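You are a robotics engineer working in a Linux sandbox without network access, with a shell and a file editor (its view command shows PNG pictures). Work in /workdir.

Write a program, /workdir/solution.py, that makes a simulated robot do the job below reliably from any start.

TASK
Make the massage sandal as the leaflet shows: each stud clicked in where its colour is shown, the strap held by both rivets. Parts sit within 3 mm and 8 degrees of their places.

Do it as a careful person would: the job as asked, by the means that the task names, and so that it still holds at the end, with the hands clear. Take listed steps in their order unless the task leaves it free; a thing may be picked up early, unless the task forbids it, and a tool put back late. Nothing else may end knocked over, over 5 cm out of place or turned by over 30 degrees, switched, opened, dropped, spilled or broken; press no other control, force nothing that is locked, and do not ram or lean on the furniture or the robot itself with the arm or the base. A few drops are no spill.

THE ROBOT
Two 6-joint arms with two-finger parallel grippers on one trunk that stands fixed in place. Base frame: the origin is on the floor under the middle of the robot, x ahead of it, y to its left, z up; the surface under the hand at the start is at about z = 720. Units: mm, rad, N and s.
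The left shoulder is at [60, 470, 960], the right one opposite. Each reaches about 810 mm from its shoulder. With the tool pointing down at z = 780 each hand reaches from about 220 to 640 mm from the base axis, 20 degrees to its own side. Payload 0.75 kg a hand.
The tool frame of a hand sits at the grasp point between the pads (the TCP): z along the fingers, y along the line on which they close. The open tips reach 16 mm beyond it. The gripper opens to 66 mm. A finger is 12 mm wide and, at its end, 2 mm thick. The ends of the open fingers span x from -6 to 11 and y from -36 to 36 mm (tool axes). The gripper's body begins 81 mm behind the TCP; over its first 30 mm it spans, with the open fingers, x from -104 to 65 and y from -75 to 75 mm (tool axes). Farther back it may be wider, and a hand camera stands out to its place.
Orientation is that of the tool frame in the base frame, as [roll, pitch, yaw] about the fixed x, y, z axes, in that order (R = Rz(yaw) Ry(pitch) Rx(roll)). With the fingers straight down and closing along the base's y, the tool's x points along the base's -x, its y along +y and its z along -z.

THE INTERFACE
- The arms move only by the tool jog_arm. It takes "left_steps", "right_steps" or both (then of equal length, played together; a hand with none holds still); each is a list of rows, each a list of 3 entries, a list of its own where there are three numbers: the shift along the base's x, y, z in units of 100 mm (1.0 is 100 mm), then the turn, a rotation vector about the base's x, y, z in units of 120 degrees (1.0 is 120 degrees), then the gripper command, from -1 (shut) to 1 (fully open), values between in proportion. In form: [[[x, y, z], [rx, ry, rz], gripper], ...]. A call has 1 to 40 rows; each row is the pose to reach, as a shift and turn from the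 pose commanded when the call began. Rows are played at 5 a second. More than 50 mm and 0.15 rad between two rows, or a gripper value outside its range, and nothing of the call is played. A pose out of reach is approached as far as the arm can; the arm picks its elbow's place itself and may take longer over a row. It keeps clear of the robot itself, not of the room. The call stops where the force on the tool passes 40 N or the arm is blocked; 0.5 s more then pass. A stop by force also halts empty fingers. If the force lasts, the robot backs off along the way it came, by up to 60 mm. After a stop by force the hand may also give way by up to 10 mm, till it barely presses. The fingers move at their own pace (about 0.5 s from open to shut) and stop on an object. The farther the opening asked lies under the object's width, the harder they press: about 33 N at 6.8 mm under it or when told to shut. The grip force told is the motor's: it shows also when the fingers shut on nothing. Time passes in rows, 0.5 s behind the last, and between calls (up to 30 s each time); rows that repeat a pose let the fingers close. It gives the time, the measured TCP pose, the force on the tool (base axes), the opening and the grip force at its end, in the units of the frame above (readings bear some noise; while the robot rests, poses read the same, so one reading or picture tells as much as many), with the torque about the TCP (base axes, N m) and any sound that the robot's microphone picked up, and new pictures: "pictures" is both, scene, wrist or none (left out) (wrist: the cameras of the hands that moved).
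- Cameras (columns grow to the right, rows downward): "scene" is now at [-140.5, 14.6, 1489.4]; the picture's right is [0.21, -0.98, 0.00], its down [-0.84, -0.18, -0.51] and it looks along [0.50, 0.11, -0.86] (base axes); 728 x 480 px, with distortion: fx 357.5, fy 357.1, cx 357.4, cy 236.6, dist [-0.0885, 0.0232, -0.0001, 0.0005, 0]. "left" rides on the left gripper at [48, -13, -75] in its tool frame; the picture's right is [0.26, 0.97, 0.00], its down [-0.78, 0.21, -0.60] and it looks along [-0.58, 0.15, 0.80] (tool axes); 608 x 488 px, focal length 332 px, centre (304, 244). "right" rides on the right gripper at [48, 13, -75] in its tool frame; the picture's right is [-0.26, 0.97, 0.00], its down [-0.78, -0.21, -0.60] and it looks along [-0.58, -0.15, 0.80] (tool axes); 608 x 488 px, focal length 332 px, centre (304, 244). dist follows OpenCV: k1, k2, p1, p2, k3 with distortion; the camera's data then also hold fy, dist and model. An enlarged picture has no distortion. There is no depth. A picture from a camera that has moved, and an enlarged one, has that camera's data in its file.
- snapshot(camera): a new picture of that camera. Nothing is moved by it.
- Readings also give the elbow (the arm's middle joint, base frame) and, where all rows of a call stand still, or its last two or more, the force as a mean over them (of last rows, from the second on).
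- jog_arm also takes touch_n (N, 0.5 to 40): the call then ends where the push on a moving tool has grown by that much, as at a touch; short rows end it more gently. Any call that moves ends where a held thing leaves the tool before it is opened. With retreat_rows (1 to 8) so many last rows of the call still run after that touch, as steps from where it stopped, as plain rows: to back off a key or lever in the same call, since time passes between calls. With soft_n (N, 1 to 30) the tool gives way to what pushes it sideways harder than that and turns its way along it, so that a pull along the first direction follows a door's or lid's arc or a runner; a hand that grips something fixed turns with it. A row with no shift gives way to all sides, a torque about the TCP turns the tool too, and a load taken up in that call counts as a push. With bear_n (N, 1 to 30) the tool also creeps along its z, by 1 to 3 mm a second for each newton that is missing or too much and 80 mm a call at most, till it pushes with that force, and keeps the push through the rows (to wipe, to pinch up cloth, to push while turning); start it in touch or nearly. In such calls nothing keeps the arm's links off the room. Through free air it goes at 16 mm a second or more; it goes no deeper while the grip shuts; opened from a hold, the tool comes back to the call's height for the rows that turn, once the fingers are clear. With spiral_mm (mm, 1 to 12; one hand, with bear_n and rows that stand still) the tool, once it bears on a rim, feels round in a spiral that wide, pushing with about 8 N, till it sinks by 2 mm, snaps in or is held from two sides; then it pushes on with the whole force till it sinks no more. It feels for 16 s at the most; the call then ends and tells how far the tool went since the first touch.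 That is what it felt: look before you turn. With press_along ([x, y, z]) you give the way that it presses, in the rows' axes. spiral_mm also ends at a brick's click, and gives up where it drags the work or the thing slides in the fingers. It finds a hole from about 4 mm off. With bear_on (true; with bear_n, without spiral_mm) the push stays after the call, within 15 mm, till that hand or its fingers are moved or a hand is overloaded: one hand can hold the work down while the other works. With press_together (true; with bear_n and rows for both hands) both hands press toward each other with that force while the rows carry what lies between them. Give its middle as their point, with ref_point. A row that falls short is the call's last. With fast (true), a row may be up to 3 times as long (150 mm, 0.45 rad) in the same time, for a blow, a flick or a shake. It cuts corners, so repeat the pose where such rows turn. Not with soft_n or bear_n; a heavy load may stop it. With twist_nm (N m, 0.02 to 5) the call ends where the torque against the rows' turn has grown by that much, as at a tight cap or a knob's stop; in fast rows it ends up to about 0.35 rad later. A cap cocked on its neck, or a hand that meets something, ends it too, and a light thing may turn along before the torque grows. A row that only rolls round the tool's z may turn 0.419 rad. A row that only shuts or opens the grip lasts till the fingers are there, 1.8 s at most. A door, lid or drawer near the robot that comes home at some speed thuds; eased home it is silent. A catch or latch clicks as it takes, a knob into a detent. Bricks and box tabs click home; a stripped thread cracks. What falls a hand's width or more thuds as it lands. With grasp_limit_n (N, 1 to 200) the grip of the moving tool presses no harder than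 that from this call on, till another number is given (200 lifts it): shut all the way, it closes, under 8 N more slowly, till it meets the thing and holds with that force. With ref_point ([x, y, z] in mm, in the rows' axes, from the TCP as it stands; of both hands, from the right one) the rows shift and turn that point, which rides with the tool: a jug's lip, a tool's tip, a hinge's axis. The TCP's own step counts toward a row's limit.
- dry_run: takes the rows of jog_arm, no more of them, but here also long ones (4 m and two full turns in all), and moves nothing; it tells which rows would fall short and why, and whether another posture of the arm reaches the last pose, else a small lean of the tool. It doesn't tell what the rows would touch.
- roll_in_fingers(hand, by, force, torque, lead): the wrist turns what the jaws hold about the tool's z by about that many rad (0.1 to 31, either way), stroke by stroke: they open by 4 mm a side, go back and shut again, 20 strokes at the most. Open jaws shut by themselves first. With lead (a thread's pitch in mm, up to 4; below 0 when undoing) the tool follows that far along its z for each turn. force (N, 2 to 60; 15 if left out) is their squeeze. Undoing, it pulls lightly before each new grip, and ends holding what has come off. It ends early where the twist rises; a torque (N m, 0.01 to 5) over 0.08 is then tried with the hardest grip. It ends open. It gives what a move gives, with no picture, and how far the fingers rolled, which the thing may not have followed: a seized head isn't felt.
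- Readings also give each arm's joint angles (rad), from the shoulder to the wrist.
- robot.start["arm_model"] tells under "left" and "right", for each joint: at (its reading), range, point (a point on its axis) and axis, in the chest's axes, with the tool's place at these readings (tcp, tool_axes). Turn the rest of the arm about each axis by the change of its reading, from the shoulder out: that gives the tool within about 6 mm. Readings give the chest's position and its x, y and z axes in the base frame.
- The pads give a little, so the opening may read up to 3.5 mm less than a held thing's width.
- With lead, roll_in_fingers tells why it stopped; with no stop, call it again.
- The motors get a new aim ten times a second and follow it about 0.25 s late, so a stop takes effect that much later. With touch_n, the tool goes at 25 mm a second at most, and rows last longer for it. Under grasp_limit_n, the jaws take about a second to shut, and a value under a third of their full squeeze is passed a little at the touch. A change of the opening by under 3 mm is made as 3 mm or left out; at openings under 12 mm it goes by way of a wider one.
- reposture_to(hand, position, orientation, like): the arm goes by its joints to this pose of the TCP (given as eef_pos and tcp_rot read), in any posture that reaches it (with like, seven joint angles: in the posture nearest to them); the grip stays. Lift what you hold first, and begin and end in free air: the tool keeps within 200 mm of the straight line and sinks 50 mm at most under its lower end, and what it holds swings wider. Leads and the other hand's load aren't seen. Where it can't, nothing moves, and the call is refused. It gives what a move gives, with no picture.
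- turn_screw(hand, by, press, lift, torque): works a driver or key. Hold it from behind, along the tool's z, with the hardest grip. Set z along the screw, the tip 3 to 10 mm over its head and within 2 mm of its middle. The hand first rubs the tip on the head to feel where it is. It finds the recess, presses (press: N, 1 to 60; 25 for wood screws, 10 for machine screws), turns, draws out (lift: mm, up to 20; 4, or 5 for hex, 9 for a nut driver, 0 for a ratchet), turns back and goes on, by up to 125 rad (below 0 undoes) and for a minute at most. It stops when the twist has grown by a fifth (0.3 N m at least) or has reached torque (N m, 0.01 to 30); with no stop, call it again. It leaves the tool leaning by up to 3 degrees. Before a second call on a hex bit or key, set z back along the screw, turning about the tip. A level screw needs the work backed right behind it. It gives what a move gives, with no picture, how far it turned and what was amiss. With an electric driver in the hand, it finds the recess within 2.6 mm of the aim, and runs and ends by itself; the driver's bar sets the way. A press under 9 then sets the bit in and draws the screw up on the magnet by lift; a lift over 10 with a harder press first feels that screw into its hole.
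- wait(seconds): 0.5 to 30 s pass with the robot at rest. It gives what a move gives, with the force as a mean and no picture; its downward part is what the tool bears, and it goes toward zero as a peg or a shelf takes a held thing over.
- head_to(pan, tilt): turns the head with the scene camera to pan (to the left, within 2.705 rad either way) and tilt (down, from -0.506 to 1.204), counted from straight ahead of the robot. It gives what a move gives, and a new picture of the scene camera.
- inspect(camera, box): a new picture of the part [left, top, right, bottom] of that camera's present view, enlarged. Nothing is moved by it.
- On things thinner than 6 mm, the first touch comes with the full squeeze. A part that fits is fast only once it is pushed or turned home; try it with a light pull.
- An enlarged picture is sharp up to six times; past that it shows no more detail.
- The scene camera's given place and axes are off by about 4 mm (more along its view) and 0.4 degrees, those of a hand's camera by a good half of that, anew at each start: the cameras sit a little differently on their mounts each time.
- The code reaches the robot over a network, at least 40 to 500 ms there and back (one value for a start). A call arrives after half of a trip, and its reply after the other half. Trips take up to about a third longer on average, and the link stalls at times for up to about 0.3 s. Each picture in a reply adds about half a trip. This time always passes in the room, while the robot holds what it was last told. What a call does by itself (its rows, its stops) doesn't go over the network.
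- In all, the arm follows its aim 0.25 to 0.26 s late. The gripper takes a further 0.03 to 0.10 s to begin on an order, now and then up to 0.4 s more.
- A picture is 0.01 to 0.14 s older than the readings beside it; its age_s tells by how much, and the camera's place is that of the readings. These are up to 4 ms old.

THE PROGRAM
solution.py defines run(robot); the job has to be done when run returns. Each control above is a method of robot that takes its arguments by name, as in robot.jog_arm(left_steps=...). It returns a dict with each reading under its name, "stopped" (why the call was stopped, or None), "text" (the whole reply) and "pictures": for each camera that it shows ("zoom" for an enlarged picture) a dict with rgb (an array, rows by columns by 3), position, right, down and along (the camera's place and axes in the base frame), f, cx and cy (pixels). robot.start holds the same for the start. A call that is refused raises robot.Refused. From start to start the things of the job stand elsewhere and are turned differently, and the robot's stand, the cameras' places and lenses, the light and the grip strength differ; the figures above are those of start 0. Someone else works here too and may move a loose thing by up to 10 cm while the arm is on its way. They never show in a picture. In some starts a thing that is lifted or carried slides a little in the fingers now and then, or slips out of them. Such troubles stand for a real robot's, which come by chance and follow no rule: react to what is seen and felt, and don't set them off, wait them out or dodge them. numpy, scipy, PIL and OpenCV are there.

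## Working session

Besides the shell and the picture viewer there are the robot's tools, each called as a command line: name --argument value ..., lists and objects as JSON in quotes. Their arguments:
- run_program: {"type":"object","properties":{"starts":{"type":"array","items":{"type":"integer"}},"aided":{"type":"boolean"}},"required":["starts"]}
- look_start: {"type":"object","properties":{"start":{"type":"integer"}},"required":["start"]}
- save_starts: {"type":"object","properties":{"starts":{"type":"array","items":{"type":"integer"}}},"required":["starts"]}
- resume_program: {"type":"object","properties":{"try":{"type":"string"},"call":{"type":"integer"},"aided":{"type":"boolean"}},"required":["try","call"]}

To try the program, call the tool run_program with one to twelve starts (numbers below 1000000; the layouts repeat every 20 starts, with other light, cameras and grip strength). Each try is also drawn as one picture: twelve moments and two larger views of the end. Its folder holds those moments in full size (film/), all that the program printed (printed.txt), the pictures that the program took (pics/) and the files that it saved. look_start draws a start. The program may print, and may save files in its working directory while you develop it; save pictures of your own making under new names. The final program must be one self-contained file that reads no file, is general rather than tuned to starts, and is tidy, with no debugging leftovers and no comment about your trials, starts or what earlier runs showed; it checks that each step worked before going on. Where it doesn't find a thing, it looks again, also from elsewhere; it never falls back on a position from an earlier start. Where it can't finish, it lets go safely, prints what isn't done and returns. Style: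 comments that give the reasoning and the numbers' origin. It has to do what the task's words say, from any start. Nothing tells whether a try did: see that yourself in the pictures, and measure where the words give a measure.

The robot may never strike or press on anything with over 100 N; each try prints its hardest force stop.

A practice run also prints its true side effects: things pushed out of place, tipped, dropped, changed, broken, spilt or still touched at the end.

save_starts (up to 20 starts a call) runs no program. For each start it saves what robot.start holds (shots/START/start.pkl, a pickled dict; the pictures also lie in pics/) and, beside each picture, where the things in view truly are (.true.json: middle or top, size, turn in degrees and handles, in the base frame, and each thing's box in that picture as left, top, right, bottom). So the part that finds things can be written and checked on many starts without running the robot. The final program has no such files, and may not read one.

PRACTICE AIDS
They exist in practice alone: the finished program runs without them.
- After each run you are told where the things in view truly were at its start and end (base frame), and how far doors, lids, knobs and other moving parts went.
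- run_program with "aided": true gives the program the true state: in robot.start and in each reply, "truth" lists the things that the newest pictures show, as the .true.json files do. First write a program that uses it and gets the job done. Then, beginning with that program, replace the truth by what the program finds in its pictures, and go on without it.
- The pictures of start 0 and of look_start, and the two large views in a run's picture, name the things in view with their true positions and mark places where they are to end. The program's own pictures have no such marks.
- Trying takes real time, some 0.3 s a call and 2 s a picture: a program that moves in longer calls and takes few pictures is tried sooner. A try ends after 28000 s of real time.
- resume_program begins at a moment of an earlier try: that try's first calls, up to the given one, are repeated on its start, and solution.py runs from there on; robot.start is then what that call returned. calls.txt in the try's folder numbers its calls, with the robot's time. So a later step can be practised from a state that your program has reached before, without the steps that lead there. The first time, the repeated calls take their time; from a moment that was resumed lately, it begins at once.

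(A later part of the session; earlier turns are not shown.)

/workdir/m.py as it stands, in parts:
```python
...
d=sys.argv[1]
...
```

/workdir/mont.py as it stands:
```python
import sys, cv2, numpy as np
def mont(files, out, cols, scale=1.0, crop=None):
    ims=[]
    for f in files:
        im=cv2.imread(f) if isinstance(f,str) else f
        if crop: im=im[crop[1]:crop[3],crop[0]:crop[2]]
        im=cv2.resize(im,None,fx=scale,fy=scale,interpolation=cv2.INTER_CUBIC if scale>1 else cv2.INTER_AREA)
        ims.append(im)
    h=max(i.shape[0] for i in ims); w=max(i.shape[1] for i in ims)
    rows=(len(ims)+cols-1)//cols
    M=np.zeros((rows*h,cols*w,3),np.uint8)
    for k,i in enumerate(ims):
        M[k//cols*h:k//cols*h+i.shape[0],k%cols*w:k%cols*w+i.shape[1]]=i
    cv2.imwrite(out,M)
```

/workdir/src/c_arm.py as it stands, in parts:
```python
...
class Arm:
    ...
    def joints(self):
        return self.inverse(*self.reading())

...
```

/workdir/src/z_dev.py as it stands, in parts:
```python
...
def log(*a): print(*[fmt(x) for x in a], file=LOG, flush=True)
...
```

run_program --starts '[20,21,22,23,24,26]' --aided true

```text
start 20: the program ran to its end; ended at 1833 s after 921 calls; force stops 0; side effects: none; picture: runs/033_start20/film.png
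truly, at the start (base frame, mm): wooden sandal sole middle [501.0, 1.0, 742.0], turned -9.0 degrees; black sandal strap middle [410.0, 233.0, 763.0], turned -158.0 degrees; large red massage stud middle [504.0, 251.0, 741.0], turned -87.0 degrees; medium yellow massage stud middle [391.0, 359.0, 738.0], turned -119.0 degrees; small blue massage stud middle [470.0, -110.0, 746.0], turned -90.0 degrees; large red massage stud middle [520.0, -110.0, 747.0], turned -90.0 degrees; medium yellow massage stud middle [623.0, 327.0, 730.0], turned -3.0 degrees; small blue massage stud middle [420.0, 310.0, 746.0], turned -90.0 degrees; medium yellow massage stud middle [579.0, -147.0, 738.0], turned -137.0 degrees; large red massage stud middle [638.0, 398.0, 731.0], turned 86.0 degrees; medium yellow massage stud middle [470.0, -160.0, 746.0], turned -90.0 degrees; small blue massage stud middle [470.0, 360.0, 746.0], turned -90.0 degrees; brass rivet middle [361.0, -122.0, 736.0], turned 69.0 degrees; brass rivet middle [380.0, -173.0, 736.0], turned 88.0 degrees; grey work board middle [460.0, 100.0, 732.0], turned -90.0 degrees
truly, at the end (base frame, mm): wooden sandal sole middle [371.0, 72.0, 742.0], turned -82.0 degrees; black sandal strap middle [373.0, 47.0, 780.0], turned -83.0 degrees; large red massage stud middle [382.0, 116.0, 756.0], turned -116.0 degrees; medium yellow massage stud middle [345.0, 110.0, 756.0], turned 104.0 degrees; small blue massage stud middle [342.0, 147.0, 755.0], turned -31.0 degrees; large red massage stud middle [406.0, -7.0, 756.0], turned -57.0 degrees; medium yellow massage stud middle [379.0, 151.0, 756.0], turned -93.0 degrees; small blue massage stud middle [392.0, -41.0, 755.0], turned 116.0 degrees; medium yellow massage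 stud middle [374.0, 35.0, 756.0], turned -87.0 degrees; large red massage stud middle [357.0, 181.0, 756.0], turned -90.0 degrees; medium yellow massage stud middle [364.0, -11.0, 756.0], turned -147.0 degrees; small blue massage stud middle [368.0, 73.0, 755.0], turned 176.0 degrees; brass rivet middle [330.0, 70.0, 756.0], turned 57.0 degrees; brass rivet middle [408.0, 81.0, 756.0], turned 34.0 degrees
Done: ten studs and both rivets have clicked in.

start 21: the program ran to its end; ended at 1405 s after 774 calls; force stops 0; side effects: none; picture: runs/033_start21/film.png
truly, at the start (base frame, mm): wooden sandal sole middle [472.0, 0.0, 742.0], turned -90.0 degrees; black sandal strap middle [339.0, 54.0, 763.0], turned -18.0 degrees; large red massage stud middle [420.0, 210.0, 747.0], turned -90.0 degrees; medium yellow massage stud middle [370.0, 260.0, 746.0], turned -90.0 degrees; small blue massage stud middle [420.0, -210.0, 746.0], turned -90.0 degrees; large red massage stud middle [540.0, -210.0, 740.0], turned 88.0 degrees; medium yellow massage stud middle [537.0, 177.0, 738.0], turned -80.0 degrees; small blue massage stud middle [384.0, 155.0, 736.0], turned 49.0 degrees; medium yellow massage stud middle [517.0, -246.0, 738.0], turned -35.0 degrees; large red massage stud middle [488.0, 319.0, 741.0], turned 81.0 degrees; medium yellow massage stud middle [434.0, -305.0, 738.0], turned 5.0 degrees; small blue massage stud middle [420.0, 260.0, 746.0], turned -90.0 degrees; brass rivet middle [335.0, -180.0, 736.0], turned 5.0 degrees; brass rivet middle [310.0, -242.0, 736.0], turned 19.0 degrees; grey work board middle [410.0, 0.0, 732.0], turned -90.0 degrees
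truly, at the end (base frame, mm): wooden sandal sole middle [384.0, 41.0, 742.0], turned -140.0 degrees; black sandal strap middle [364.0, 27.0, 780.0], turned -140.0 degrees; large red massage stud middle [468.0, 111.0, 756.0], turned -117.0 degrees; medium yellow massage stud middle [455.0, 77.0, 756.0], turned -146.0 degrees; small blue massage stud middle [300.0, -37.0, 755.0], turned 162.0 degrees; large red massage stud middle [335.0, -31.0, 756.0], turned 76.0 degrees; medium yellow massage stud middle [402.0, 83.0, 756.0], turned -162.0 degrees; small blue massage stud middle [383.0, 44.0, 755.0], turned 94.0 degrees; medium yellow massage stud middle [354.0, 19.0, 756.0], turned -91.0 degrees; large red massage stud middle [427.0, 56.0, 756.0], turned 23.0 degrees; medium yellow massage stud middle [310.0, 3.0, 756.0], turned -103.0 degrees; small blue massage stud middle [432.0, 105.0, 755.0], turned -118.0 degrees; brass rivet middle [410.0, 15.0, 756.0], turned 43.0 degrees; brass rivet middle [361.0, 75.0, 756.0], turned 52.0 degrees
Done: ten studs and both rivets have clicked in.

start 22: the program ran to its end; ended at 2236 s after 1130 calls; force stops 1, the hardest at 40 N; side effects: none; picture: runs/033_start22/film.png
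truly, at the start (base frame, mm): wooden sandal sole middle [471.0, 10.0, 742.0], turned -91.0 degrees; black sandal strap middle [308.0, 48.0, 763.0], turned -58.0 degrees; large red massage stud middle [397.0, 186.0, 741.0], turned -123.0 degrees; medium yellow massage stud middle [336.0, 274.0, 738.0], turned -139.0 degrees; small blue massage stud middle [415.0, -199.0, 746.0], turned -91.0 degrees; large red massage stud middle [508.0, -199.0, 741.0], turned 17.0 degrees; medium yellow massage stud middle [472.0, 220.0, 746.0], turned -91.0 degrees; small blue massage stud middle [322.0, 181.0, 736.0], turned 172.0 degrees; medium yellow massage stud middle [563.0, -219.0, 730.0], turned 25.0 degrees; large red massage stud middle [538.0, 252.0, 741.0], turned -135.0 degrees; medium yellow massage stud middle [404.0, -288.0, 738.0], turned -125.0 degrees; small blue massage stud middle [434.0, 317.0, 736.0], turned -63.0 degrees; brass rivet middle [365.0, -198.0, 743.0], turned -91.0 degrees; brass rivet middle [334.0, -216.0, 736.0], turned 134.0 degrees; grey work board middle [409.0, 11.0, 732.0], turned -91.0 degrees
truly, at the end (base frame, mm): wooden sandal sole middle [350.0, 128.0, 742.0], turned -48.0 degrees; black sandal strap middle [365.0, 109.0, 780.0], turned -48.0 degrees; large red massage stud middle [277.0, 211.0, 756.0], turned -166.0 degrees; medium yellow massage stud middle [373.0, 100.0, 756.0], turned 136.0 degrees; small blue massage stud middle [430.0, 47.0, 755.0], turned -91.0 degrees; large red massage stud middle [423.0, 82.0, 756.0], turned 48.0 degrees; medium yellow massage stud middle [311.0, 199.0, 756.0], turned 136.0 degrees; small blue massage stud middle [284.0, 174.0, 755.0], turned -56.0 degrees; medium yellow massage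 stud middle [307.0, 145.0, 756.0], turned 30.0 degrees; large red massage stud middle [333.0, 171.0, 756.0], turned 123.0 degrees; medium yellow massage stud middle [390.0, 56.0, 756.0], turned 148.0 degrees; small blue massage stud middle [346.0, 128.0, 755.0], turned 110.0 degrees; brass rivet middle [316.0, 104.0, 756.0], turned 48.0 degrees; brass rivet middle [375.0, 156.0, 756.0], turned 61.0 degrees
Did not work: a blue part did not click
Done: ten studs and both rivets have clicked in.

start 23: the program ran to its end; ended at 1879 s after 899 calls; force stops 0; side effects: none; picture: runs/033_start23/film.png
truly, at the start (base frame, mm): wooden sandal sole middle [539.0, -217.0, 742.0], turned -59.0 degrees; black sandal strap middle [311.0, -166.0, 763.0], turned 83.0 degrees; large red massage stud middle [395.0, -26.0, 741.0], turned 108.0 degrees; medium yellow massage stud middle [329.0, 35.0, 738.0], turned -56.0 degrees; small blue massage stud middle [420.0, -410.0, 746.0], turned -90.0 degrees; large red massage stud middle [470.0, -410.0, 747.0], turned -90.0 degrees; medium yellow massage stud middle [470.0, 10.0, 746.0], turned -90.0 degrees; small blue massage stud middle [297.0, -29.0, 736.0], turned 19.0 degrees; medium yellow massage stud middle [509.0, -469.0, 738.0], turned 0.0 degrees; large red massage stud middle [437.0, 189.0, 730.0], turned 61.0 degrees; medium yellow massage stud middle [420.0, -460.0, 746.0], turned -90.0 degrees; small blue massage stud middle [392.0, 107.0, 736.0], turned -88.0 degrees; brass rivet middle [311.0, -443.0, 736.0], turned -60.0 degrees; brass rivet middle [315.0, -477.0, 736.0], turned 53.0 degrees; grey work board middle [410.0, -200.0, 732.0], turned -90.0 degrees; cream brush cup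 middle [610.0, -570.0, 768.0], turned -90.0 degrees
truly, at the end (base frame, mm): wooden sandal sole middle [330.0, -139.0, 742.0], turned -60.0 degrees; black sandal strap middle [340.0, -161.0, 780.0], turned -60.0 degrees; large red massage stud middle [392.0, -199.0, 756.0], turned 152.0 degrees; medium yellow massage stud middle [355.0, -218.0, 756.0], turned 123.0 degrees; small blue massage stud middle [326.0, -138.0, 755.0], turned -115.0 degrees; large red massage stud middle [322.0, -93.0, 756.0], turned -82.0 degrees; medium yellow massage stud middle [307.0, -62.0, 756.0], turned -28.0 degrees; small blue massage stud middle [392.0, -234.0, 755.0], turned 78.0 degrees; medium yellow massage stud middle [291.0, -113.0, 756.0], turned -43.0 degrees; large red massage stud middle [275.0, -43.0, 756.0], turned -134.0 degrees; medium yellow massage stud middle [347.0, -172.0, 756.0], turned -61.0 degrees; small blue massage stud middle [275.0, -80.0, 755.0], turned -87.0 degrees; brass rivet middle [360.0, -117.0, 756.0], turned 151.0 degrees; brass rivet middle [292.0, -155.0, 756.0], turned 121.0 degrees
Did not work: it is not where it was
Did not work: the sole is not where it was
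Did not work: the right arm was stopped: stopped in row 4 (right hand): the arm was blocked; the commanded pose is now the measured
Done: ten studs and both rivets have clicked in.

start 24: the program ran to its end; ended at 1998 s after 1025 calls; force stops 0; side effects: none; picture: runs/033_start24/film.png
truly, at the start (base frame, mm): wooden sandal sole middle [458.0, -64.0, 742.0], turned -7.0 degrees; black sandal strap middle [362.0, 80.0, 763.0], turned 51.0 degrees; large red massage stud middle [435.0, 217.0, 741.0], turned -10.0 degrees; medium yellow massage stud middle [346.0, 359.0, 738.0], turned 49.0 degrees; small blue massage stud middle [420.0, -160.0, 746.0], turned -90.0 degrees; large red massage stud middle [539.0, -185.0, 741.0], turned 83.0 degrees; medium yellow massage stud middle [500.0, 232.0, 738.0], turned 6.0 degrees; small blue massage stud middle [329.0, 271.0, 736.0], turned 29.0 degrees; medium yellow massage stud middle [536.0, -242.0, 738.0], turned -96.0 degrees; large red massage stud middle [503.0, 348.0, 741.0], turned -32.0 degrees; medium yellow massage stud middle [447.0, -245.0, 738.0], turned 84.0 degrees; small blue massage stud middle [448.0, 366.0, 736.0], turned 30.0 degrees; brass rivet middle [370.0, -160.0, 743.0], turned -90.0 degrees; brass rivet middle [396.0, -262.0, 736.0], turned 14.0 degrees; grey work board middle [410.0, 50.0, 732.0], turned -90.0 degrees
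truly, at the end (base frame, mm): wooden sandal sole middle [394.0, -74.0, 742.0], turned -3.0 degrees; black sandal strap middle [418.0, -77.0, 780.0], turned -3.0 degrees; large red massage stud middle [351.0, -56.0, 756.0], turned -115.0 degrees; medium yellow massage stud middle [430.0, -78.0, 756.0], turned -178.0 degrees; small blue massage stud middle [508.0, -74.0, 755.0], turned -102.0 degrees; large red massage stud middle [478.0, -54.0, 756.0], turned 152.0 degrees; medium yellow massage stud middle [317.0, -52.0, 756.0], turned 91.0 degrees; small blue massage stud middle [391.0, -77.0, 755.0], turned -75.0 degrees; medium yellow massage stud middle [352.0, -93.0, 756.0], turned 147.0 degrees; large red massage stud middle [284.0, -68.0, 756.0], turned -150.0 degrees; small blue massage stud middle [315.0, -89.0, 755.0], turned -102.0 degrees; brass rivet middle [391.0, -37.0, 756.0], turned 161.0 degrees; brass rivet middle [387.0, -115.0, 756.0], turned 170.0 degrees; horsehair polish brush middle [600.0, -630.0, 738.0], turned -78.0 degrees
Did not work: the yellow part does not look as it should
Did not work: the yellow part does not look as it should
Did not work: the yellow part does not look as it should
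Did not work: the yellow part does not look as it should
Did not work: the yellow part does not look as it should
Did not work: it is not where it was
Did not work: the fingers missed a yellow part
Done: ten studs and both rivets have clicked in.

start 26: the program ran to its end; ended at 1603 s after 921 calls; force stops 0; side effects: none; picture: runs/033_start26/film.png
truly, at the start (base frame, mm): wooden sandal sole middle [581.0, -55.0, 742.0], turned -49.0 degrees; black sandal strap middle [340.0, -20.0, 763.0], turned -20.0 degrees; large red massage stud middle [476.0, 116.0, 741.0], turned -103.0 degrees; medium yellow massage stud middle [395.0, 252.0, 738.0], turned -125.0 degrees; small blue massage stud middle [470.0, -260.0, 746.0], turned -90.0 degrees; large red massage stud middle [565.0, -263.0, 741.0], turned -169.0 degrees; medium yellow massage stud middle [574.0, 125.0, 738.0], turned -131.0 degrees; small blue massage stud middle [365.0, 132.0, 736.0], turned -57.0 degrees; medium yellow massage stud middle [545.0, -351.0, 738.0], turned 31.0 degrees; large red massage stud middle [578.0, 187.0, 741.0], turned -81.0 degrees; medium yellow massage stud middle [470.0, -310.0, 746.0], turned -90.0 degrees; small blue massage stud middle [470.0, 210.0, 746.0], turned -90.0 degrees; brass rivet middle [420.0, -260.0, 743.0], turned -90.0 degrees; brass rivet middle [358.0, -352.0, 736.0], turned 0.0 degrees; grey work board middle [460.0, -50.0, 732.0], turned -90.0 degrees
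truly, at the end (base frame, mm): wooden sandal sole middle [405.0, -53.0, 742.0], turned -53.0 degrees; black sandal strap middle [419.0, -74.0, 780.0], turned -53.0 degrees; large red massage stud middle [339.0, 35.0, 756.0], turned -160.0 degrees; medium yellow massage stud middle [373.0, 20.0, 756.0], turned 63.0 degrees; small blue massage stud middle [478.0, -141.0, 755.0], turned -105.0 degrees; large red massage stud middle [474.0, -105.0, 756.0], turned 107.0 degrees; medium yellow massage stud middle [364.0, -33.0, 756.0], turned -136.0 degrees; small blue massage stud middle [401.0, -53.0, 755.0], turned -178.0 degrees; medium yellow massage stud middle [426.0, -84.0, 756.0], turned -163.0 degrees; large red massage stud middle [392.0, -9.0, 756.0], turned -149.0 degrees; medium yellow massage stud middle [439.0, -129.0, 756.0], turned -87.0 degrees; small blue massage stud middle [343.0, -2.0, 755.0], turned 122.0 degrees; brass rivet middle [370.0, -74.0, 756.0], turned 137.0 degrees; brass rivet middle [432.0, -28.0, 756.0], turned -179.0 degrees
Done: ten studs and both rivets have clicked in.
```

```bash
cd /workdir; python3 sm.py 033; cp solution.py /tmp/sol033.py; cp -r src /tmp/src033
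```

```text
== runs/033_start20
@0 l re(508,243,739) a30 SET3 | @66 strap l lay | @88 tow+++++++ | @122 tow+++ | @151 l bl(426,302,745) a20 SET9 try1 | @213 l bl(476,351,745) a20 felt SET5 try1 | @266 r ye(473,-164,745) a40 SET8 | @302 tow+ | @331 r re(522,-114,745) a20 SET7 | @371 r bl(473,-114,745) a40 SET2 | @410 l re(644,389,733) a-140 lay | @433 l re(440,252,743) a140 lay | @458 l re(432,220,740) a50 SET0 | @495 l ye(630,318,732) a-130 w5.56 lay | @518 l ye(392,247,738) a50 SET1 | @559 r ye(586,-151,738) a-70 w17.65 lay | @583 r ye(490,-48,738) a50 SET6 | @623 l ye(403,353,738) a50 w16.21 lay | @648 l ye(373,306,738) a100 lay | @675 l ye(464,107,738) a50 SET4 | @715 strap l felt | @755 r br(367,-124,736) a-90 lay | @779 l br(371,-132,736) a50 SET11 silent | @829 PRESSED 11 True False ([330.0, 70.0, 756.0], 57.0, 0) | @852 r br(386,-174,736) a90 w22.1 lay | @873 l br(367,-134,736) a50 SET10 | @915 END []
== runs/033_start21
@0 r bl(415,-209,745) a20 SET9 | @71 strap l lay | @94 tow+++ | @122 l re(414,210,745) a20 SET0 | @160 l ye(364,260,745) a20 felt SET1 | @201 l bl(415,260,745) a20 SET2 | @237 l re(481,318,739) a20 SET3 | @275 r ye(513,-241,738) a-90 lay | @299 r ye(410,-122,738) a50 SET6 | @337 r re(537,-209,740) a-40 felt SET7 | @376 l ye(528,177,738) a-110 lay | @398 l ye(308,147,738) a50 SET4 | @437 l bl(381,153,736) a-90 lay | @461 l bl(389,153,736) a50 SET5 try1 | @516 r ye(428,-307,739) a-92 lay | @539 r ye(411,-122,738) a50 SET8 | @578 strap l | @617 l br(329,-177,736) a130 w13.83 lay | @647 l br(295,234,736) a50 SET10 try1 | @703 r br(305,-242,736) a50 lay | @727 l br(303,213,736) a50 SET11 | @768 END []
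== runs/033_start22
@0 l ye(464,221,745) a20 SET1 | @66 strap r lay | @89 tow+++ | @116 l bl(427,314,736) a50 SET5 try1 | @178 r bl(409,-196,745) a20 felt SET9 | @219 r re(501,-196,739) a20 SET7 | @256 r ye(403,-284,738) a50 SET8 try2 | @320 l re(528,253,739) a20 SET3 | @356 l re(388,187,739) a20 SET0 | @393 l ye(333,275,738) a-50 lay | @419 l ye(412,145,738) a-40 SET6 | @460 l bl(311,181,736) a80 lay | @483 l bl(408,138,736) a-40 felt SET2 silent try1 | @549 STOPPED stopped in row 7 (right hand): the force on the tool passed it PRESSED 2 False True ([307.0, -2.0, 759.0], 69.0, 77) FAILED a blue part did not click | @580 tow+ | (x2) | @628 tow | @657 tow+++++ | @689 l bl(285,178,760) a-110 lay | @716 r bl(329,-32,736) a-40 felt SHORT ['right hand out of reach, approached as far as the arm can: row SET2 silent try2 | @801 PRESSED 2 True False ([286.0, 170.0, 755.0], -58.0, 0) | @827 r ye(559,-216,732) a140 w5.56 lay | @851 l ye(381,-87,738) a50 SET4 try2 | @920 strap r | @961 r br(326,-215,736) a110 w5.56 lay | @987 l br(376,-87,736) a50 felt SET10 try1 | @1042 r br(360,-196,745) a50 lay | @1066 l br(409,-92,736) a50 SET11 try1 | @1124 END []
== runs/033_start23
@0 r bl(425,-422,745) a20 SET5 | @68 strap r lay | @92 tow+++ | @119 r bl(300,-40,736) a90 FAILED it is not where it was | @131 r re(398,-34,739) a30 SET7 | @172 r bl(363,-63,736) a80 lay | @196 tow | @216 r bl(410,-78,736) a70 lay | @240 r bl(489,-101,736) a50 SET9 | @280 r ye(335,28,738) a-70 lay | @305 r ye(489,-125,738) a50 FAILED the sole is not where it was | @328 SET8 | @354 r ye(425,-473,745) a20 felt SET6 | @395 r re(475,-422,745) a20 SET3 | @434 r ye(473,1,745) a30 STOPPED stopped in row 4 (right hand): the arm was blocked; the comman FAILED the right arm was stopped: stopped in row 4 (right hand): the a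 | @455 SET1 | @481 r ye(513,-489,738) a-90 lay | @513 r ye(482,-235,738) a-40 felt SET4 try1 | @568 l re(437,182,730) a90 lay | @591 r re(305,23,740) a100 lay | @625 r re(459,-285,740) a50 SET0 | @662 l bl(390,95,736) a110 lay | @684 r bl(431,-66,736) a50 SET2 | @727 strap r | @767 r br(310,-462,736) a70 lay | @790 r br(354,-345,736) a50 felt SET10 | @831 r br(316,-496,736) a-110 lay | @853 r br(487,-344,736) a50 felt SET11 | @892 END []
== runs/033_start24
@0 r re(539,-183,739) a30 felt SET7 | @71 tow+ | @93 l ye(348,357,738) a50 SET6 | @143 r bl(421,-158,745) a30 SET9 | @179 l re(436,219,739) a20 SET3 | @215 l re(504,349,739) a20 SET0 | @255 r ye(451,-247,739) a-101 lay | @279 r ye(309,-196,738) a50 FAILED the yellow part does not look as it should | (x2) | @311 r ye(308,-195,738) a50 FAILED the yellow part does not look as it should | @329 strap l lay | @356 r ye(308,-195,738) a50 FAILED the yellow part does not look as it should | @369 r ye(309,-196,738) a50 FAILED the yellow part does not look as it should | @387 r ye(308,-195,738) a50 SET8 try2 | @456 l ye(500,231,738) a80 lay | @485 l ye(474,180,738) a50 SET1 try1 | @537 l bl(454,368,736) a-90 FAILED it is not where it was | @548 l bl(335,273,736) a-50 lay | @574 r bl(394,107,736) a50 SET5 | @621 l bl(424,347,736) a110 w5.56 lay | @645 r bl(392,100,736) a50 SET2 | @685 r ye(541,-237,738) a100 lay | @709 r ye(308,-197,738) a50 FAILED the fingers missed a yellow part | @738 r ye(300,-150,738) a-110 lay | @764 r ye(306,-177,738) a50 SET4 | @809 strap l lay | @832 strap r | @872 r br(399,-261,736) a50 felt SET11 silent try1 | @928 PRESSED 11 True False ([390.0, -114.0, 756.0], 169.0, 0) | @954 r br(371,-158,745) a30 felt SET10 silent | @995 PRESSED 10 True False ([391.0, -37.0, 756.0], 161.0, 0) | @1018 END []
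== runs/033_start26
@0 l re(480,123,739) a30 felt SET0 | @74 tow++++++ | @106 strap r lay | @129 tow++ | @153 r bl(476,-254,745) a20 SET9 | @204 r re(570,-256,739) a20 SET7 | @242 r ye(475,-304,745) a20 SET8 | @285 l re(583,195,739) a20 SET3 | @326 r ye(550,-349,739) a103 lay | @354 r ye(395,-195,738) a50 SET6 | @391 l bl(475,218,745) a20 felt SET2 | @433 l ye(404,261,738) a-110 lay | @457 l ye(372,208,738) a50 SET1 | @495 l bl(373,137,736) a-90 lay | @517 l bl(473,106,736) a50 SET5 try2 | @590 l ye(585,133,738) a-85 w21.0 lay | @614 r ye(445,83,738) a50 felt SET4 silent try1 | @673 PRESSED 4 True False ([362.0, -33.0, 756.0], -136.0, 0) | @698 strap r | @739 r br(425,-254,745) a40 SET11 silent try1 | @791 PRESSED 11 True False ([369.0, -74.0, 756.0], 137.0, 0) | @814 r br(364,-344,736) a-100 lay | @836 r br(371,-195,736) a50 felt SET10 silent try1 | @890 PRESSED 10 True False ([432.0, -28.0, 756.0], -179.0, 0) | @915 END []
```

View /workdir/runs/033_start24/film.png

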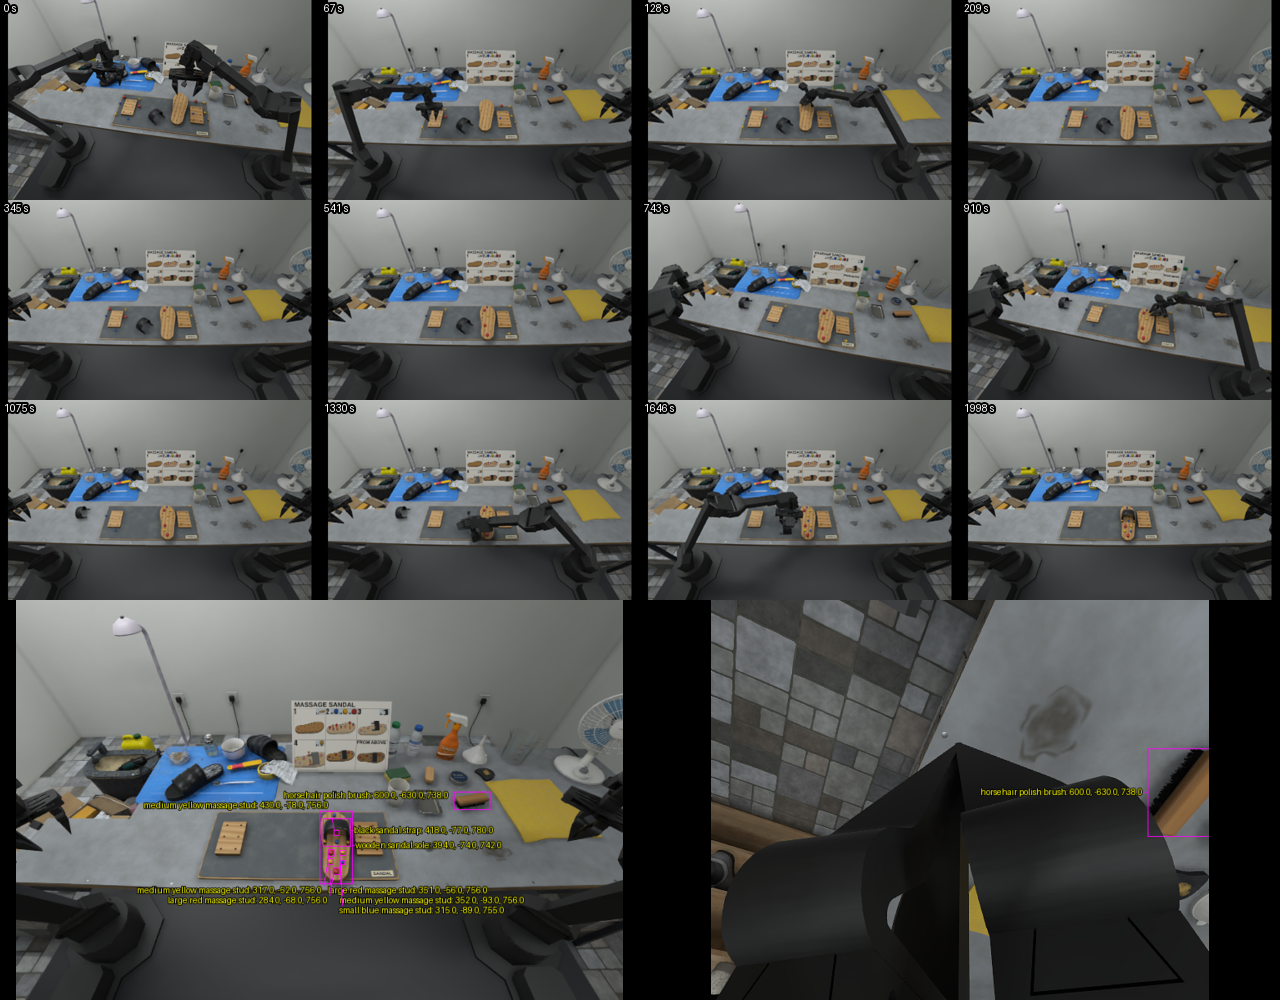

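```bash
cd /workdir && cat > seg.sh <<'E'
#!/bin/bash
# seg.sh RUN CALL [width]: log of the step that begins at CALL
awk -v c="$2" '/^--- step at call/{p=($5==c)} p' runs/$1/log.txt | grep -v -E "tile$|^board|strap fits|^sole |^parts|^options|depth free|^ +d[0-9]+ (strap 0|sits)" | sed -E 's/^ +//' | awk '/^d[0-9]+ /{printf "%s ",$1; next} {print}' | cut -c1-${3:-150}
E
chmod +x seg.sh; ./seg.sh 033_start24 279; ./seg.sh 033_start24 709; cat m.py; ls runs/033_start24 | grep -v -E "^d[0-9]|^ck"
```

```text
--- step at call 279 t 532.3 cpu 63.64
strap [361.0, 82.5, 764.0] [-2.8, 3.0, 50.9] ([362.0, 80.0, 763.0], 51.0, 0)
tow? () [(0.5, 'left', 0), (0.6, 'right', 0), (0.2, 'left', 3), (0.3, 'right', 3), (-0.1, 'left', 6), (0.4, 'right', 6), (-0.4, 'left', 7), (0.3, 'rig
tow? ('strap',) [(1.0, 'left', 0), (0.5, 'right', 0), (0.2, 'left', 3), (0.3, 'right', 3), (-0.1, 'left', 6), (0.4, 'right', 6), (-0.4, 'left', 7), (0
arrived right [1.09, -0.15, -2.79] [-0.41, 0.46, 0.03]
kinds [('yellow', 0.29), ('brass', 1.27)] yellow
d115 examine yellow 0.29 [309.1, -196.3, 738.0] [0.02, 1.0, -0.0] 730.0 seen-off [8.8, 0.3, -8.1] ([308.0, -202.0, 738.0], 175.0, 90)
PICK right yellow [309.1, -196.3, 738.0] [0.02, 1.0, -0.0] tool [0.01, 0.64, -0.77] angle 50.0 width 16 29
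arrived right [-0.5, 0.6, 3.4] [0.11, 0.07, -0.19]
d116 part [-5.0, -21.9, -11.2] [0.04, 1.0, -0.08] [75.0, 29.0] [74.0, 29.0]
miss [1.7, -0.3, 3.6] [1.4, -0.5, 1.7]
d117 part [-3.6, 3.0, -4.4] [-0.13, 0.99, -0.02] [77.0, 28.0] [14.0, 9.0]
FAILED the yellow part does not look as it should
--- step at call 709 t 1418.4 cpu 191.37
strap [474.4, 545.3, 752.7] [-0.8, 2.2, 93.3] ([472.0, 543.0, 753.0], 93.0, 0)
tow? () [(0.5, 'left', 0), (0.5, 'right', 0), (1.0, 'left', 1), (0.5, 'right', 1), (0.3, 'left', 2), (1.0, 'right', 2), (0.2, 'left', 3), (0.3, 'right
arrived right [-0.5, -0.9, -3.5] [-0.51, 0.06, 0.02]
kinds [('yellow', 0.29), ('brass', 1.25)] yellow
d286 examine yellow 0.29 [308.8, -197.0, 738.0] [0.02, 1.0, 0.0] 730.0 seen-off [12.4, 8.8, -0.3] ([307.0, -203.0, 738.0], 175.0, 90)
PICK right yellow [308.8, -197.0, 738.0] [0.02, 1.0, 0.0] tool [0.01, 0.64, -0.77] angle 50.0 width 16 29
arrived right [1.5, 0.9, 3.2] [-0.23, 0.16, -0.71]
d287 part [-2.0, -13.4, -5.2] [0.04, 1.0, -0.08] [76.0, 28.0] [76.0, 28.0]
miss [3.0, 0.7, 4.1] [-2.5, -1.1, 3.1]
miss [-3.2, -0.5, -4.8] [-1.3, -1.0, -2.6]
miss [3.1, -0.0, 4.8] [1.9, 1.4, 0.6]
d288 part [-2.8, 0.7, 3.1] [0.24, 0.97, -0.06] [76.0, 31.0] [29.0, 4.0]
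ease [-0.25, -0.1, 0.47] [0.2, 1.1, 0.0, 22.5, 10.9, -25.3] [1.4, 0.6, 1.8]
ease [-0.56, 0.32, -0.23] [0.3, 20.7, 0.0, 33.4, 18.7, -39.3] [1.4, -0.6, 0.5]
d289 part [-4.1, 2.0, 1.4] [0.24, 0.97, 0.01] [77.0, 28.0] [34.0, 6.0]
ease [-2.7, 0.45, -0.79] [1.7, 0.0, 6.5, -7.4, 16.6, 11.2] [0.3, 0.3, 0.0]
grip miss [0.67, 2.73, -0.47]
ease [-3.8, -1.3, -5.9] [0.9, 34.1, 0.0, 18.1, 20.4, -21.2] [0.4, 1.0, 0.8]
ease [0.96, -1.11, -0.22] [-2.0, 0.0, 0.0, 24.2, 14.2, -30.0] [0.8, 0.3, 0.9]
d290 part [-2.7, 2.3, -5.0] [0.02, 1.0, -0.08] [78.0, 24.0] [72.0, 24.0]
ease [-0.32, 0.45, 0.91] [2.9, 34.5, 0.0, 29.3, 47.1, -31.6] [-0.1, 0.0, 0.9]
grip miss [-0.92, 0.33, 0.41]
[shut] 1471.7 [304.5, -214.1, 745.4] F [1.4, 1.5, 1.4] w 0.0  
FAILED the fingers missed a yellow part
import sys,glob,os
from mont import mont
# m.py run cols scale pattern...
d=sys.argv[1]
if d=='-': d=sorted(glob.glob('runs/*'))[-1]
elif not os.path.isdir(d): d=sorted(glob.glob('runs/*'+d+'*'))[-1]
fs=[]
for p in sys.argv[4:]:
    if p.isdigit(): p='d%03d_*.jpg'%int(p)
    if '-' in p and p.replace('-','').isdigit():
        a,b=map(int,p.split('-')); fs+=[f for k in range(a,b+1) for f in sorted(glob.glob(d+'/d%03d_*.jpg'%k))]
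    else: fs+=sorted(glob.glob(d+'/'+p))
print(len(fs),d); mont(fs,'v/a.png',int(sys.argv[2]),float(sys.argv[3]))
calls.txt
film
film.png
joints.txt
log.txt
pics
printed.txt
solution.py
```

```bash
cd /workdir && python3 m.py runs/033_start24 3 0.7 116 117 287 288 289 290
```

```text
6 runs/033_start24
```

View /workdir/v/a.png

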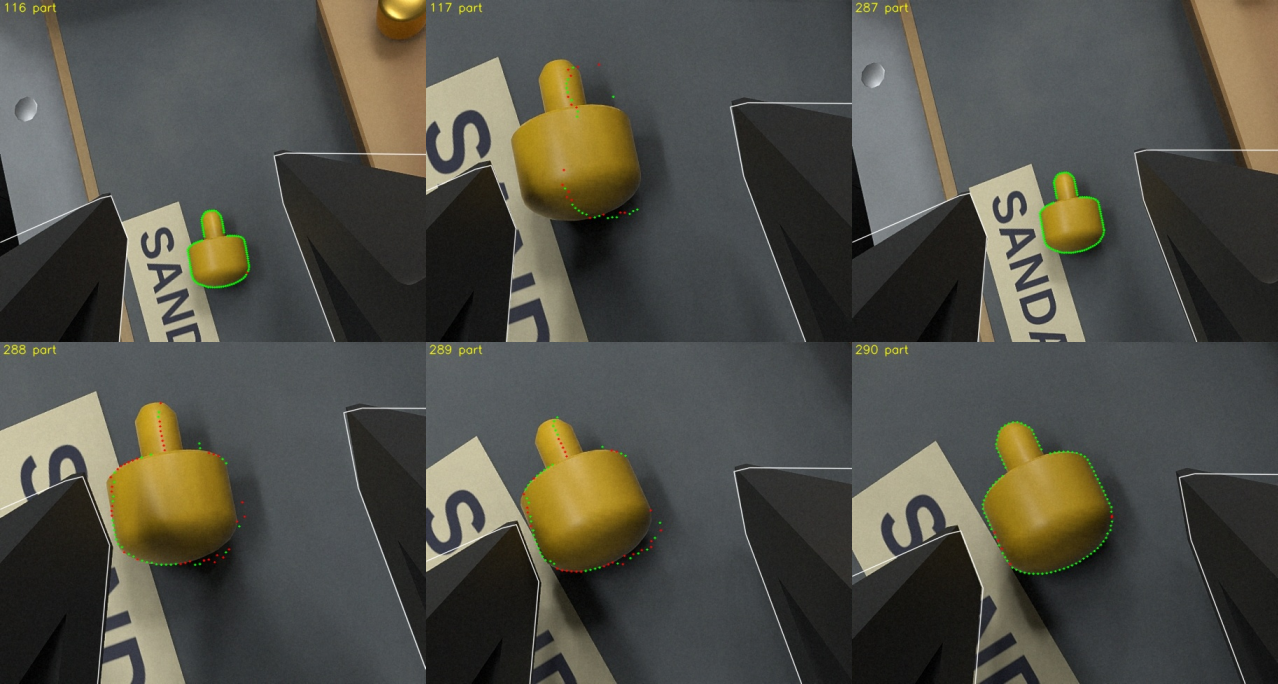

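```bash
cd /workdir && ./seg.sh 033_start23 434 | tail -12; ./seg.sh 033_start23 305 | tail -5;  ./seg.sh 033_start23 119 | tail -4; ./seg.sh 033_start24 537 | tail -4; grep "^sole " runs/033_start23/log.txt | grep -v cost | sed -n 10,16p; ./seg.sh 033_start22 483 130| grep -v -E "^(ease|miss)" | tail -28;  ./seg.sh 033_start22 549 130 | grep -v -E "^(ease|miss)" | tail -18
```

```text
miss [-0.13, -0.56, -1.16] [-6.1, -5.6, 1.1]
d168 part [-0.34, -0.71, -0.47] [0.02, 0.07, -1.0] [83.0, 8.0] [83.0, 3.0]
ease [-0.12, -0.32, -0.27] [0.4, 6.8, 0.0, 3.8, -6.9, -4.4] [-0.2, -0.4, 1.6]
ease [-0.76, -0.94, -2.09] [0.3, 6.2, 0.0, 3.8, -7.7, -4.7] [-0.9, -0.5, 2.0]
d169 part [0.66, 0.25, -0.39] [0.03, 0.11, -0.99] [80.0, 12.0] [80.0, 7.0]
ease [-0.8, 0.7, -0.74] [-3.1, 0.0, 0.0, 15.1, -4.5, -13.6] [-4.9, -3.2, 0.7]
grip miss [0.04, -0.96, -0.87]
[shut] 941.0 [472.9, -1.3, 764.4] F [-0.6, -1.0, 1.5] w 14.3  
d170 held [6.3, 0.2, 17.7] 20.74 -0.03 [63.0, 10.0] [62.0, 5.0] 1
USE yellow 20.74 2.17 4 2.36
STOPPED stopped in row 4 (right hand): the arm was blocked; the commanded pose is now the measured one
FAILED the right arm was stopped: stopped in row 4 (right hand): the arm was blocked; the commanded pose is now the measured
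d117 held [9.2, 0.5, 18.2] 50.95 0.0 [61.0, 28.0] [59.0, 28.0] 1
USE yellow 50.95 1.67 8 5.24
arrived right [1.23, 0.8, 2.78] [0.09, -0.13, -0.06]
spots 8 [np.int64(9), np.int64(8)]
d118 FAILED the sole is not where it was
PICK right blue [300.8, -40.2, 736.5] [0.3, -0.95, -0.0] tool [0.0, 0.0, -1.0] angle 90.0 width 13.0 26.0
arrived right [-0.21, 0.02, 0.62] [-0.08, -0.12, -0.44]
d47 part [54.8, -18.8, -1.3] [0.49, -0.86, 0.17] [72.0, 40.0] [70.0, 39.0]
FAILED it is not where it was
PICK left blue [454.3, 368.2, 736.5] [0.81, 0.59, 0.0] tool [0.0, 0.0, -1.0] angle -90.0 width 13.0 26.0
arrived left [1.4, -0.24, -1.11] [-0.11, 0.21, -0.35]
d225 part [-31.9, -18.4, -0.5] [0.85, 0.52, 0.01] [69.0, 38.0] [69.0, 38.0]
FAILED it is not where it was
sole 16 17 [356.1, -204.4, 754.9] [-0.7, -0.8, -62.7] ([354.0, -193.0, 742.0], -62.0, 0)
sole 16 17 [356.1, -204.4, 754.9] [-0.7, -0.8, -62.7] ([354.0, -193.0, 742.0], -62.0, 0)
sole 9 12 [340.9, -143.0, 754.8] [-0.9, -0.9, -63.6] ([339.0, -132.0, 742.0], -63.0, 0)
sole 16 19 [340.8, -142.9, 755.0] [-0.7, -0.8, -63.5] ([339.0, -132.0, 742.0], -63.0, 0)
sole 16 19 [340.8, -142.9, 755.0] [-0.7, -0.8, -63.5] ([339.0, -132.0, 742.0], -63.0, 0)
sole 16 17 [340.7, -142.7, 755.0] [-0.7, -0.8, -63.5] ([338.0, -131.0, 742.0], -63.0, 0)
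sole 16 18 [340.7, -142.7, 755.0] [-0.7, -0.8, -63.5] ([338.0, -131.0, 742.0], -63.0, 0)
d208 held [-1.9, 0.7, 18.4] -42.58 0.03 [60.0, 0.0] [53.0, 0.0] 1
USE blue -42.58 12.08 2 0.26
arrived left [0.25, -2.1, 0.2] [-0.32, 0.06, 0.35]
spots 6 [np.int64(0), np.int64(15), np.int64(14), np.int64(11), np.int64(4), np.int64(2)]
d209 sole [0.7, 7.5, -10.9] [1.51, -2.12, -1.72] 249 199.0
d210 held [-1.0, 0.5, 21.4] -26.79 0.02 [57.0, 0.0] [56.0, 0.0] 1
d211 sole [0.03, 0.47, 1.4] [-0.37, 1.2, -0.44] 188 92.0
d212 tip [-4.7, -0.9, 10.7] [-0.24, -0.08, -0.97] hole [10.0] [0.07, -0.13, 0.02]
d213 held [-1.3, 0.7, 21.1] -27.59 0.01 [58.0, 0.0] [56.0, 0.0] 1
d214 sole [1.3, 0.29, 1.53] [-0.41, -0.72, -0.26] 156 102.0
d215 tip [-1.97, 1.16, 0.84] [0.0, 0.0, -1.0] hole [0.0] [0.0, 0.0, 0.0]
[stroke 1.6 [-0.1 -0.2]] 1022.1 [305.1, 2.6, 780.7] F [-2.3, 2.2, 1.1] w 11.5  
[bear 2.5] 1024.4 [305.8, 1.7, 779.8] F [-3.3, 4.0, 6.5] w 11.5  
[felt 5.6 [ 0.4 -1.4]] 1041.8 [305.8, 1.8, 776.6] F [-4.5, 5.3, 12.8] w 11.5  
d216 miss [-3.7, -0.4, 7.2] [0.4, 0.0, -2.9]
d217 held [2.2, 0.5, 17.0] 2.11 0.13 [51.0, 0.0] [41.0, 0.0] 2
d218 sole [3.2, -1.9, -0.6] [0.56, -1.78, 0.06] 191 114.0
d219 tip [-9.6, 1.8, 21.4] [-0.52, -0.01, -0.85] hole [0.0] [0.0, 0.0, 0.0]
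d220 held [2.3, 0.2, 17.3] 3.27 0.08 [49.0, 0.0] [38.0, 0.0] 1
d221 sole [0.6, -4.0, 5.0] [-0.5, 1.2, -0.48] 295 206.0
d222 tip [-2.1, 3.8, -1.9] [0.01, -0.05, -1.0] hole [6.0] [0.01, -0.37, -0.0]
[stroke 2.9 [-0.2 -0.2]] 1060.1 [296.1, 3.1, 777.4] F [0.2, 2.8, 2.0] w 11.5  
[bear 6.1] 1062.4 [295.6, 2.9, 774.2] F [-1.9, 3.0, 6.6] w 11.5  
[press 7] 1064.6 [295.6, 2.7, 774.2] F [-3.9, 6.0, 17.4] w 11.5  
[press 14] 1066.7 [294.8, 1.8, 772.5] F [-3.3, 4.9, 22.6] w 11.5  
[press 17] 1068.3 [294.8, 1.7, 772.4] F [-6.2, 8.8, 29.4] w 11.5  
[let off] 1070.4 [294.9, 1.6, 772.3] F [-0.5, 0.8, 5.7] w 11.5  
SET blue 2 False attempt 1 ([307.0, -2.0, 759.0], 67.0, 76)
--- step at call 549 t 1075.0 cpu 64.09
strap [322.3, -480.5, 752.0] [0.7, 0.1, -3.1] ([325.0, -481.0, 753.0], -3.0, 0)
arrived right [-0.1, 1.03, 0.03] [0.3, -0.01, -0.38]
spots 7 [np.int64(3), np.int64(1), np.int64(12), np.int64(13), np.int64(10)]
d227 sole [1.6, 3.5, 1.1] [1.09, -2.1, -1.44] 427 291.0
d228 sole [-0.61, 0.78, 1.69] [-0.31, 0.81, 0.21] 575 367.0
d229 sole [0.0, -0.33, -0.57] [0.12, -0.26, -0.02] 575 395.0
[dome -1.3] 1121.7 [302.0, -0.2, 780.9] F [-1.7, -4.6, 5.9] w 0.0  
[press 7] 1123.9 [302.7, 0.7, 780.2] F [-2.5, -8.4, 20.2] w 0.0  
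[press 14] 1126.1 [302.7, 1.0, 780.0] F [-3.3, -8.2, 29.0] w 0.0  
STOPPED stopped in row 7 (right hand): the force on the tool passed its limit at 40 N (the readings are from after the stop); the 
PRESSED 2 False True ([307.0, -2.0, 759.0], 69.0, 77)
FAILED a blue part did not click
```

```bash
cd /workdir && python3 - <<'E'
from mont import mont
import glob
fs=[glob.glob('runs/033_start22/d%03d_*'%k)[0] for k in (208,210,212,215,216,219,222,228)]+glob.glob('runs/033_start23/d118_*')
mont(fs,'v/a.png',3,0.7)
E
grep -n "^45[0-6] " runs/033_start23/calls.txt | cut -c1-200; python3 - <<'E'
import json
for l in open('/workdir/runs/033_start23/joints.txt'):
    r=json.loads(l)
    if 450<=r[1]<=458: print(r[:4]); [print('   ',[round(x,2) for x in v]) for v in r[4:8]+r[9:10]]
E
```

```text
450:450 939.7 s jog_arm
451:451 941.0 s jog_arm
452:452 943.6 s jog_arm
453:453 943.8 s inspect
454:454 945.4 s jog_arm
455:455 947.9 s jog_arm
456:456 954.9 s jog_arm
['right', 450, 4, 1]
    [0.78, 0.95, 1.11, 0.42, 0.66, -0.8]
    [-0.0, 0.0, 0.0, 0.02, -0.0, -0.01]
    [-0.01, 0.0, 0.0, 0.02, -0.0, -0.01]
    [-0.0, 0.0, 0.0, 0.02, -0.01, -0.02]
    [-4.9, -3.2, 0.7]
['right', 452, 20, 2]
    [0.78, 0.95, 1.11, 0.43, 0.65, -0.82]
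    [0.0, -0.08, -0.0, -0.04, 0.08, 0.05]
    [0.0, -0.12, -0.01, -0.04, 0.08, 0.05]
    [0.0, -0.01, -0.01, -0.03, 0.06, 0.05]
    [11.4, 13.8, -13.8]
['right', 454, 35, 10]
    [0.78, 0.94, 1.11, 0.4, 0.72, -0.77]
    [0.09, -0.47, 0.65, 0.05, 0.24, -0.98]
    [0.09, -0.46, 0.66, 0.05, 0.24, -0.98]
    [0.0, -0.01, 0.01, 0.0, 0.0, -0.03]
    [-1.0, -2.5, 0.0]
['right', 455, 20, 2]
    [0.78, 0.94, 1.11, 0.41, 0.72, -0.8]
    [0.0, -0.08, -0.01, -0.03, 0.08, 0.05]
    [0.0, -0.12, -0.02, -0.03, 0.08, 0.05]
    [-0.0, -0.08, -0.03, -0.04, 0.08, 0.05]
    [6.5, 5.5, -3.2]
['right', 456, 35, 26]
    [0.78, 0.86, 1.08, 0.37, 0.8, -0.75]
    [-1.2, -0.64, 0.87, -0.37, 0.17, 1.14]
    [-1.2, -0.62, 0.88, -0.37, 0.17, 1.14]
    [-1.2, -0.64, 0.87, -0.36, 0.17, 1.13]
    [4.4, -2.0, -1.5]
```

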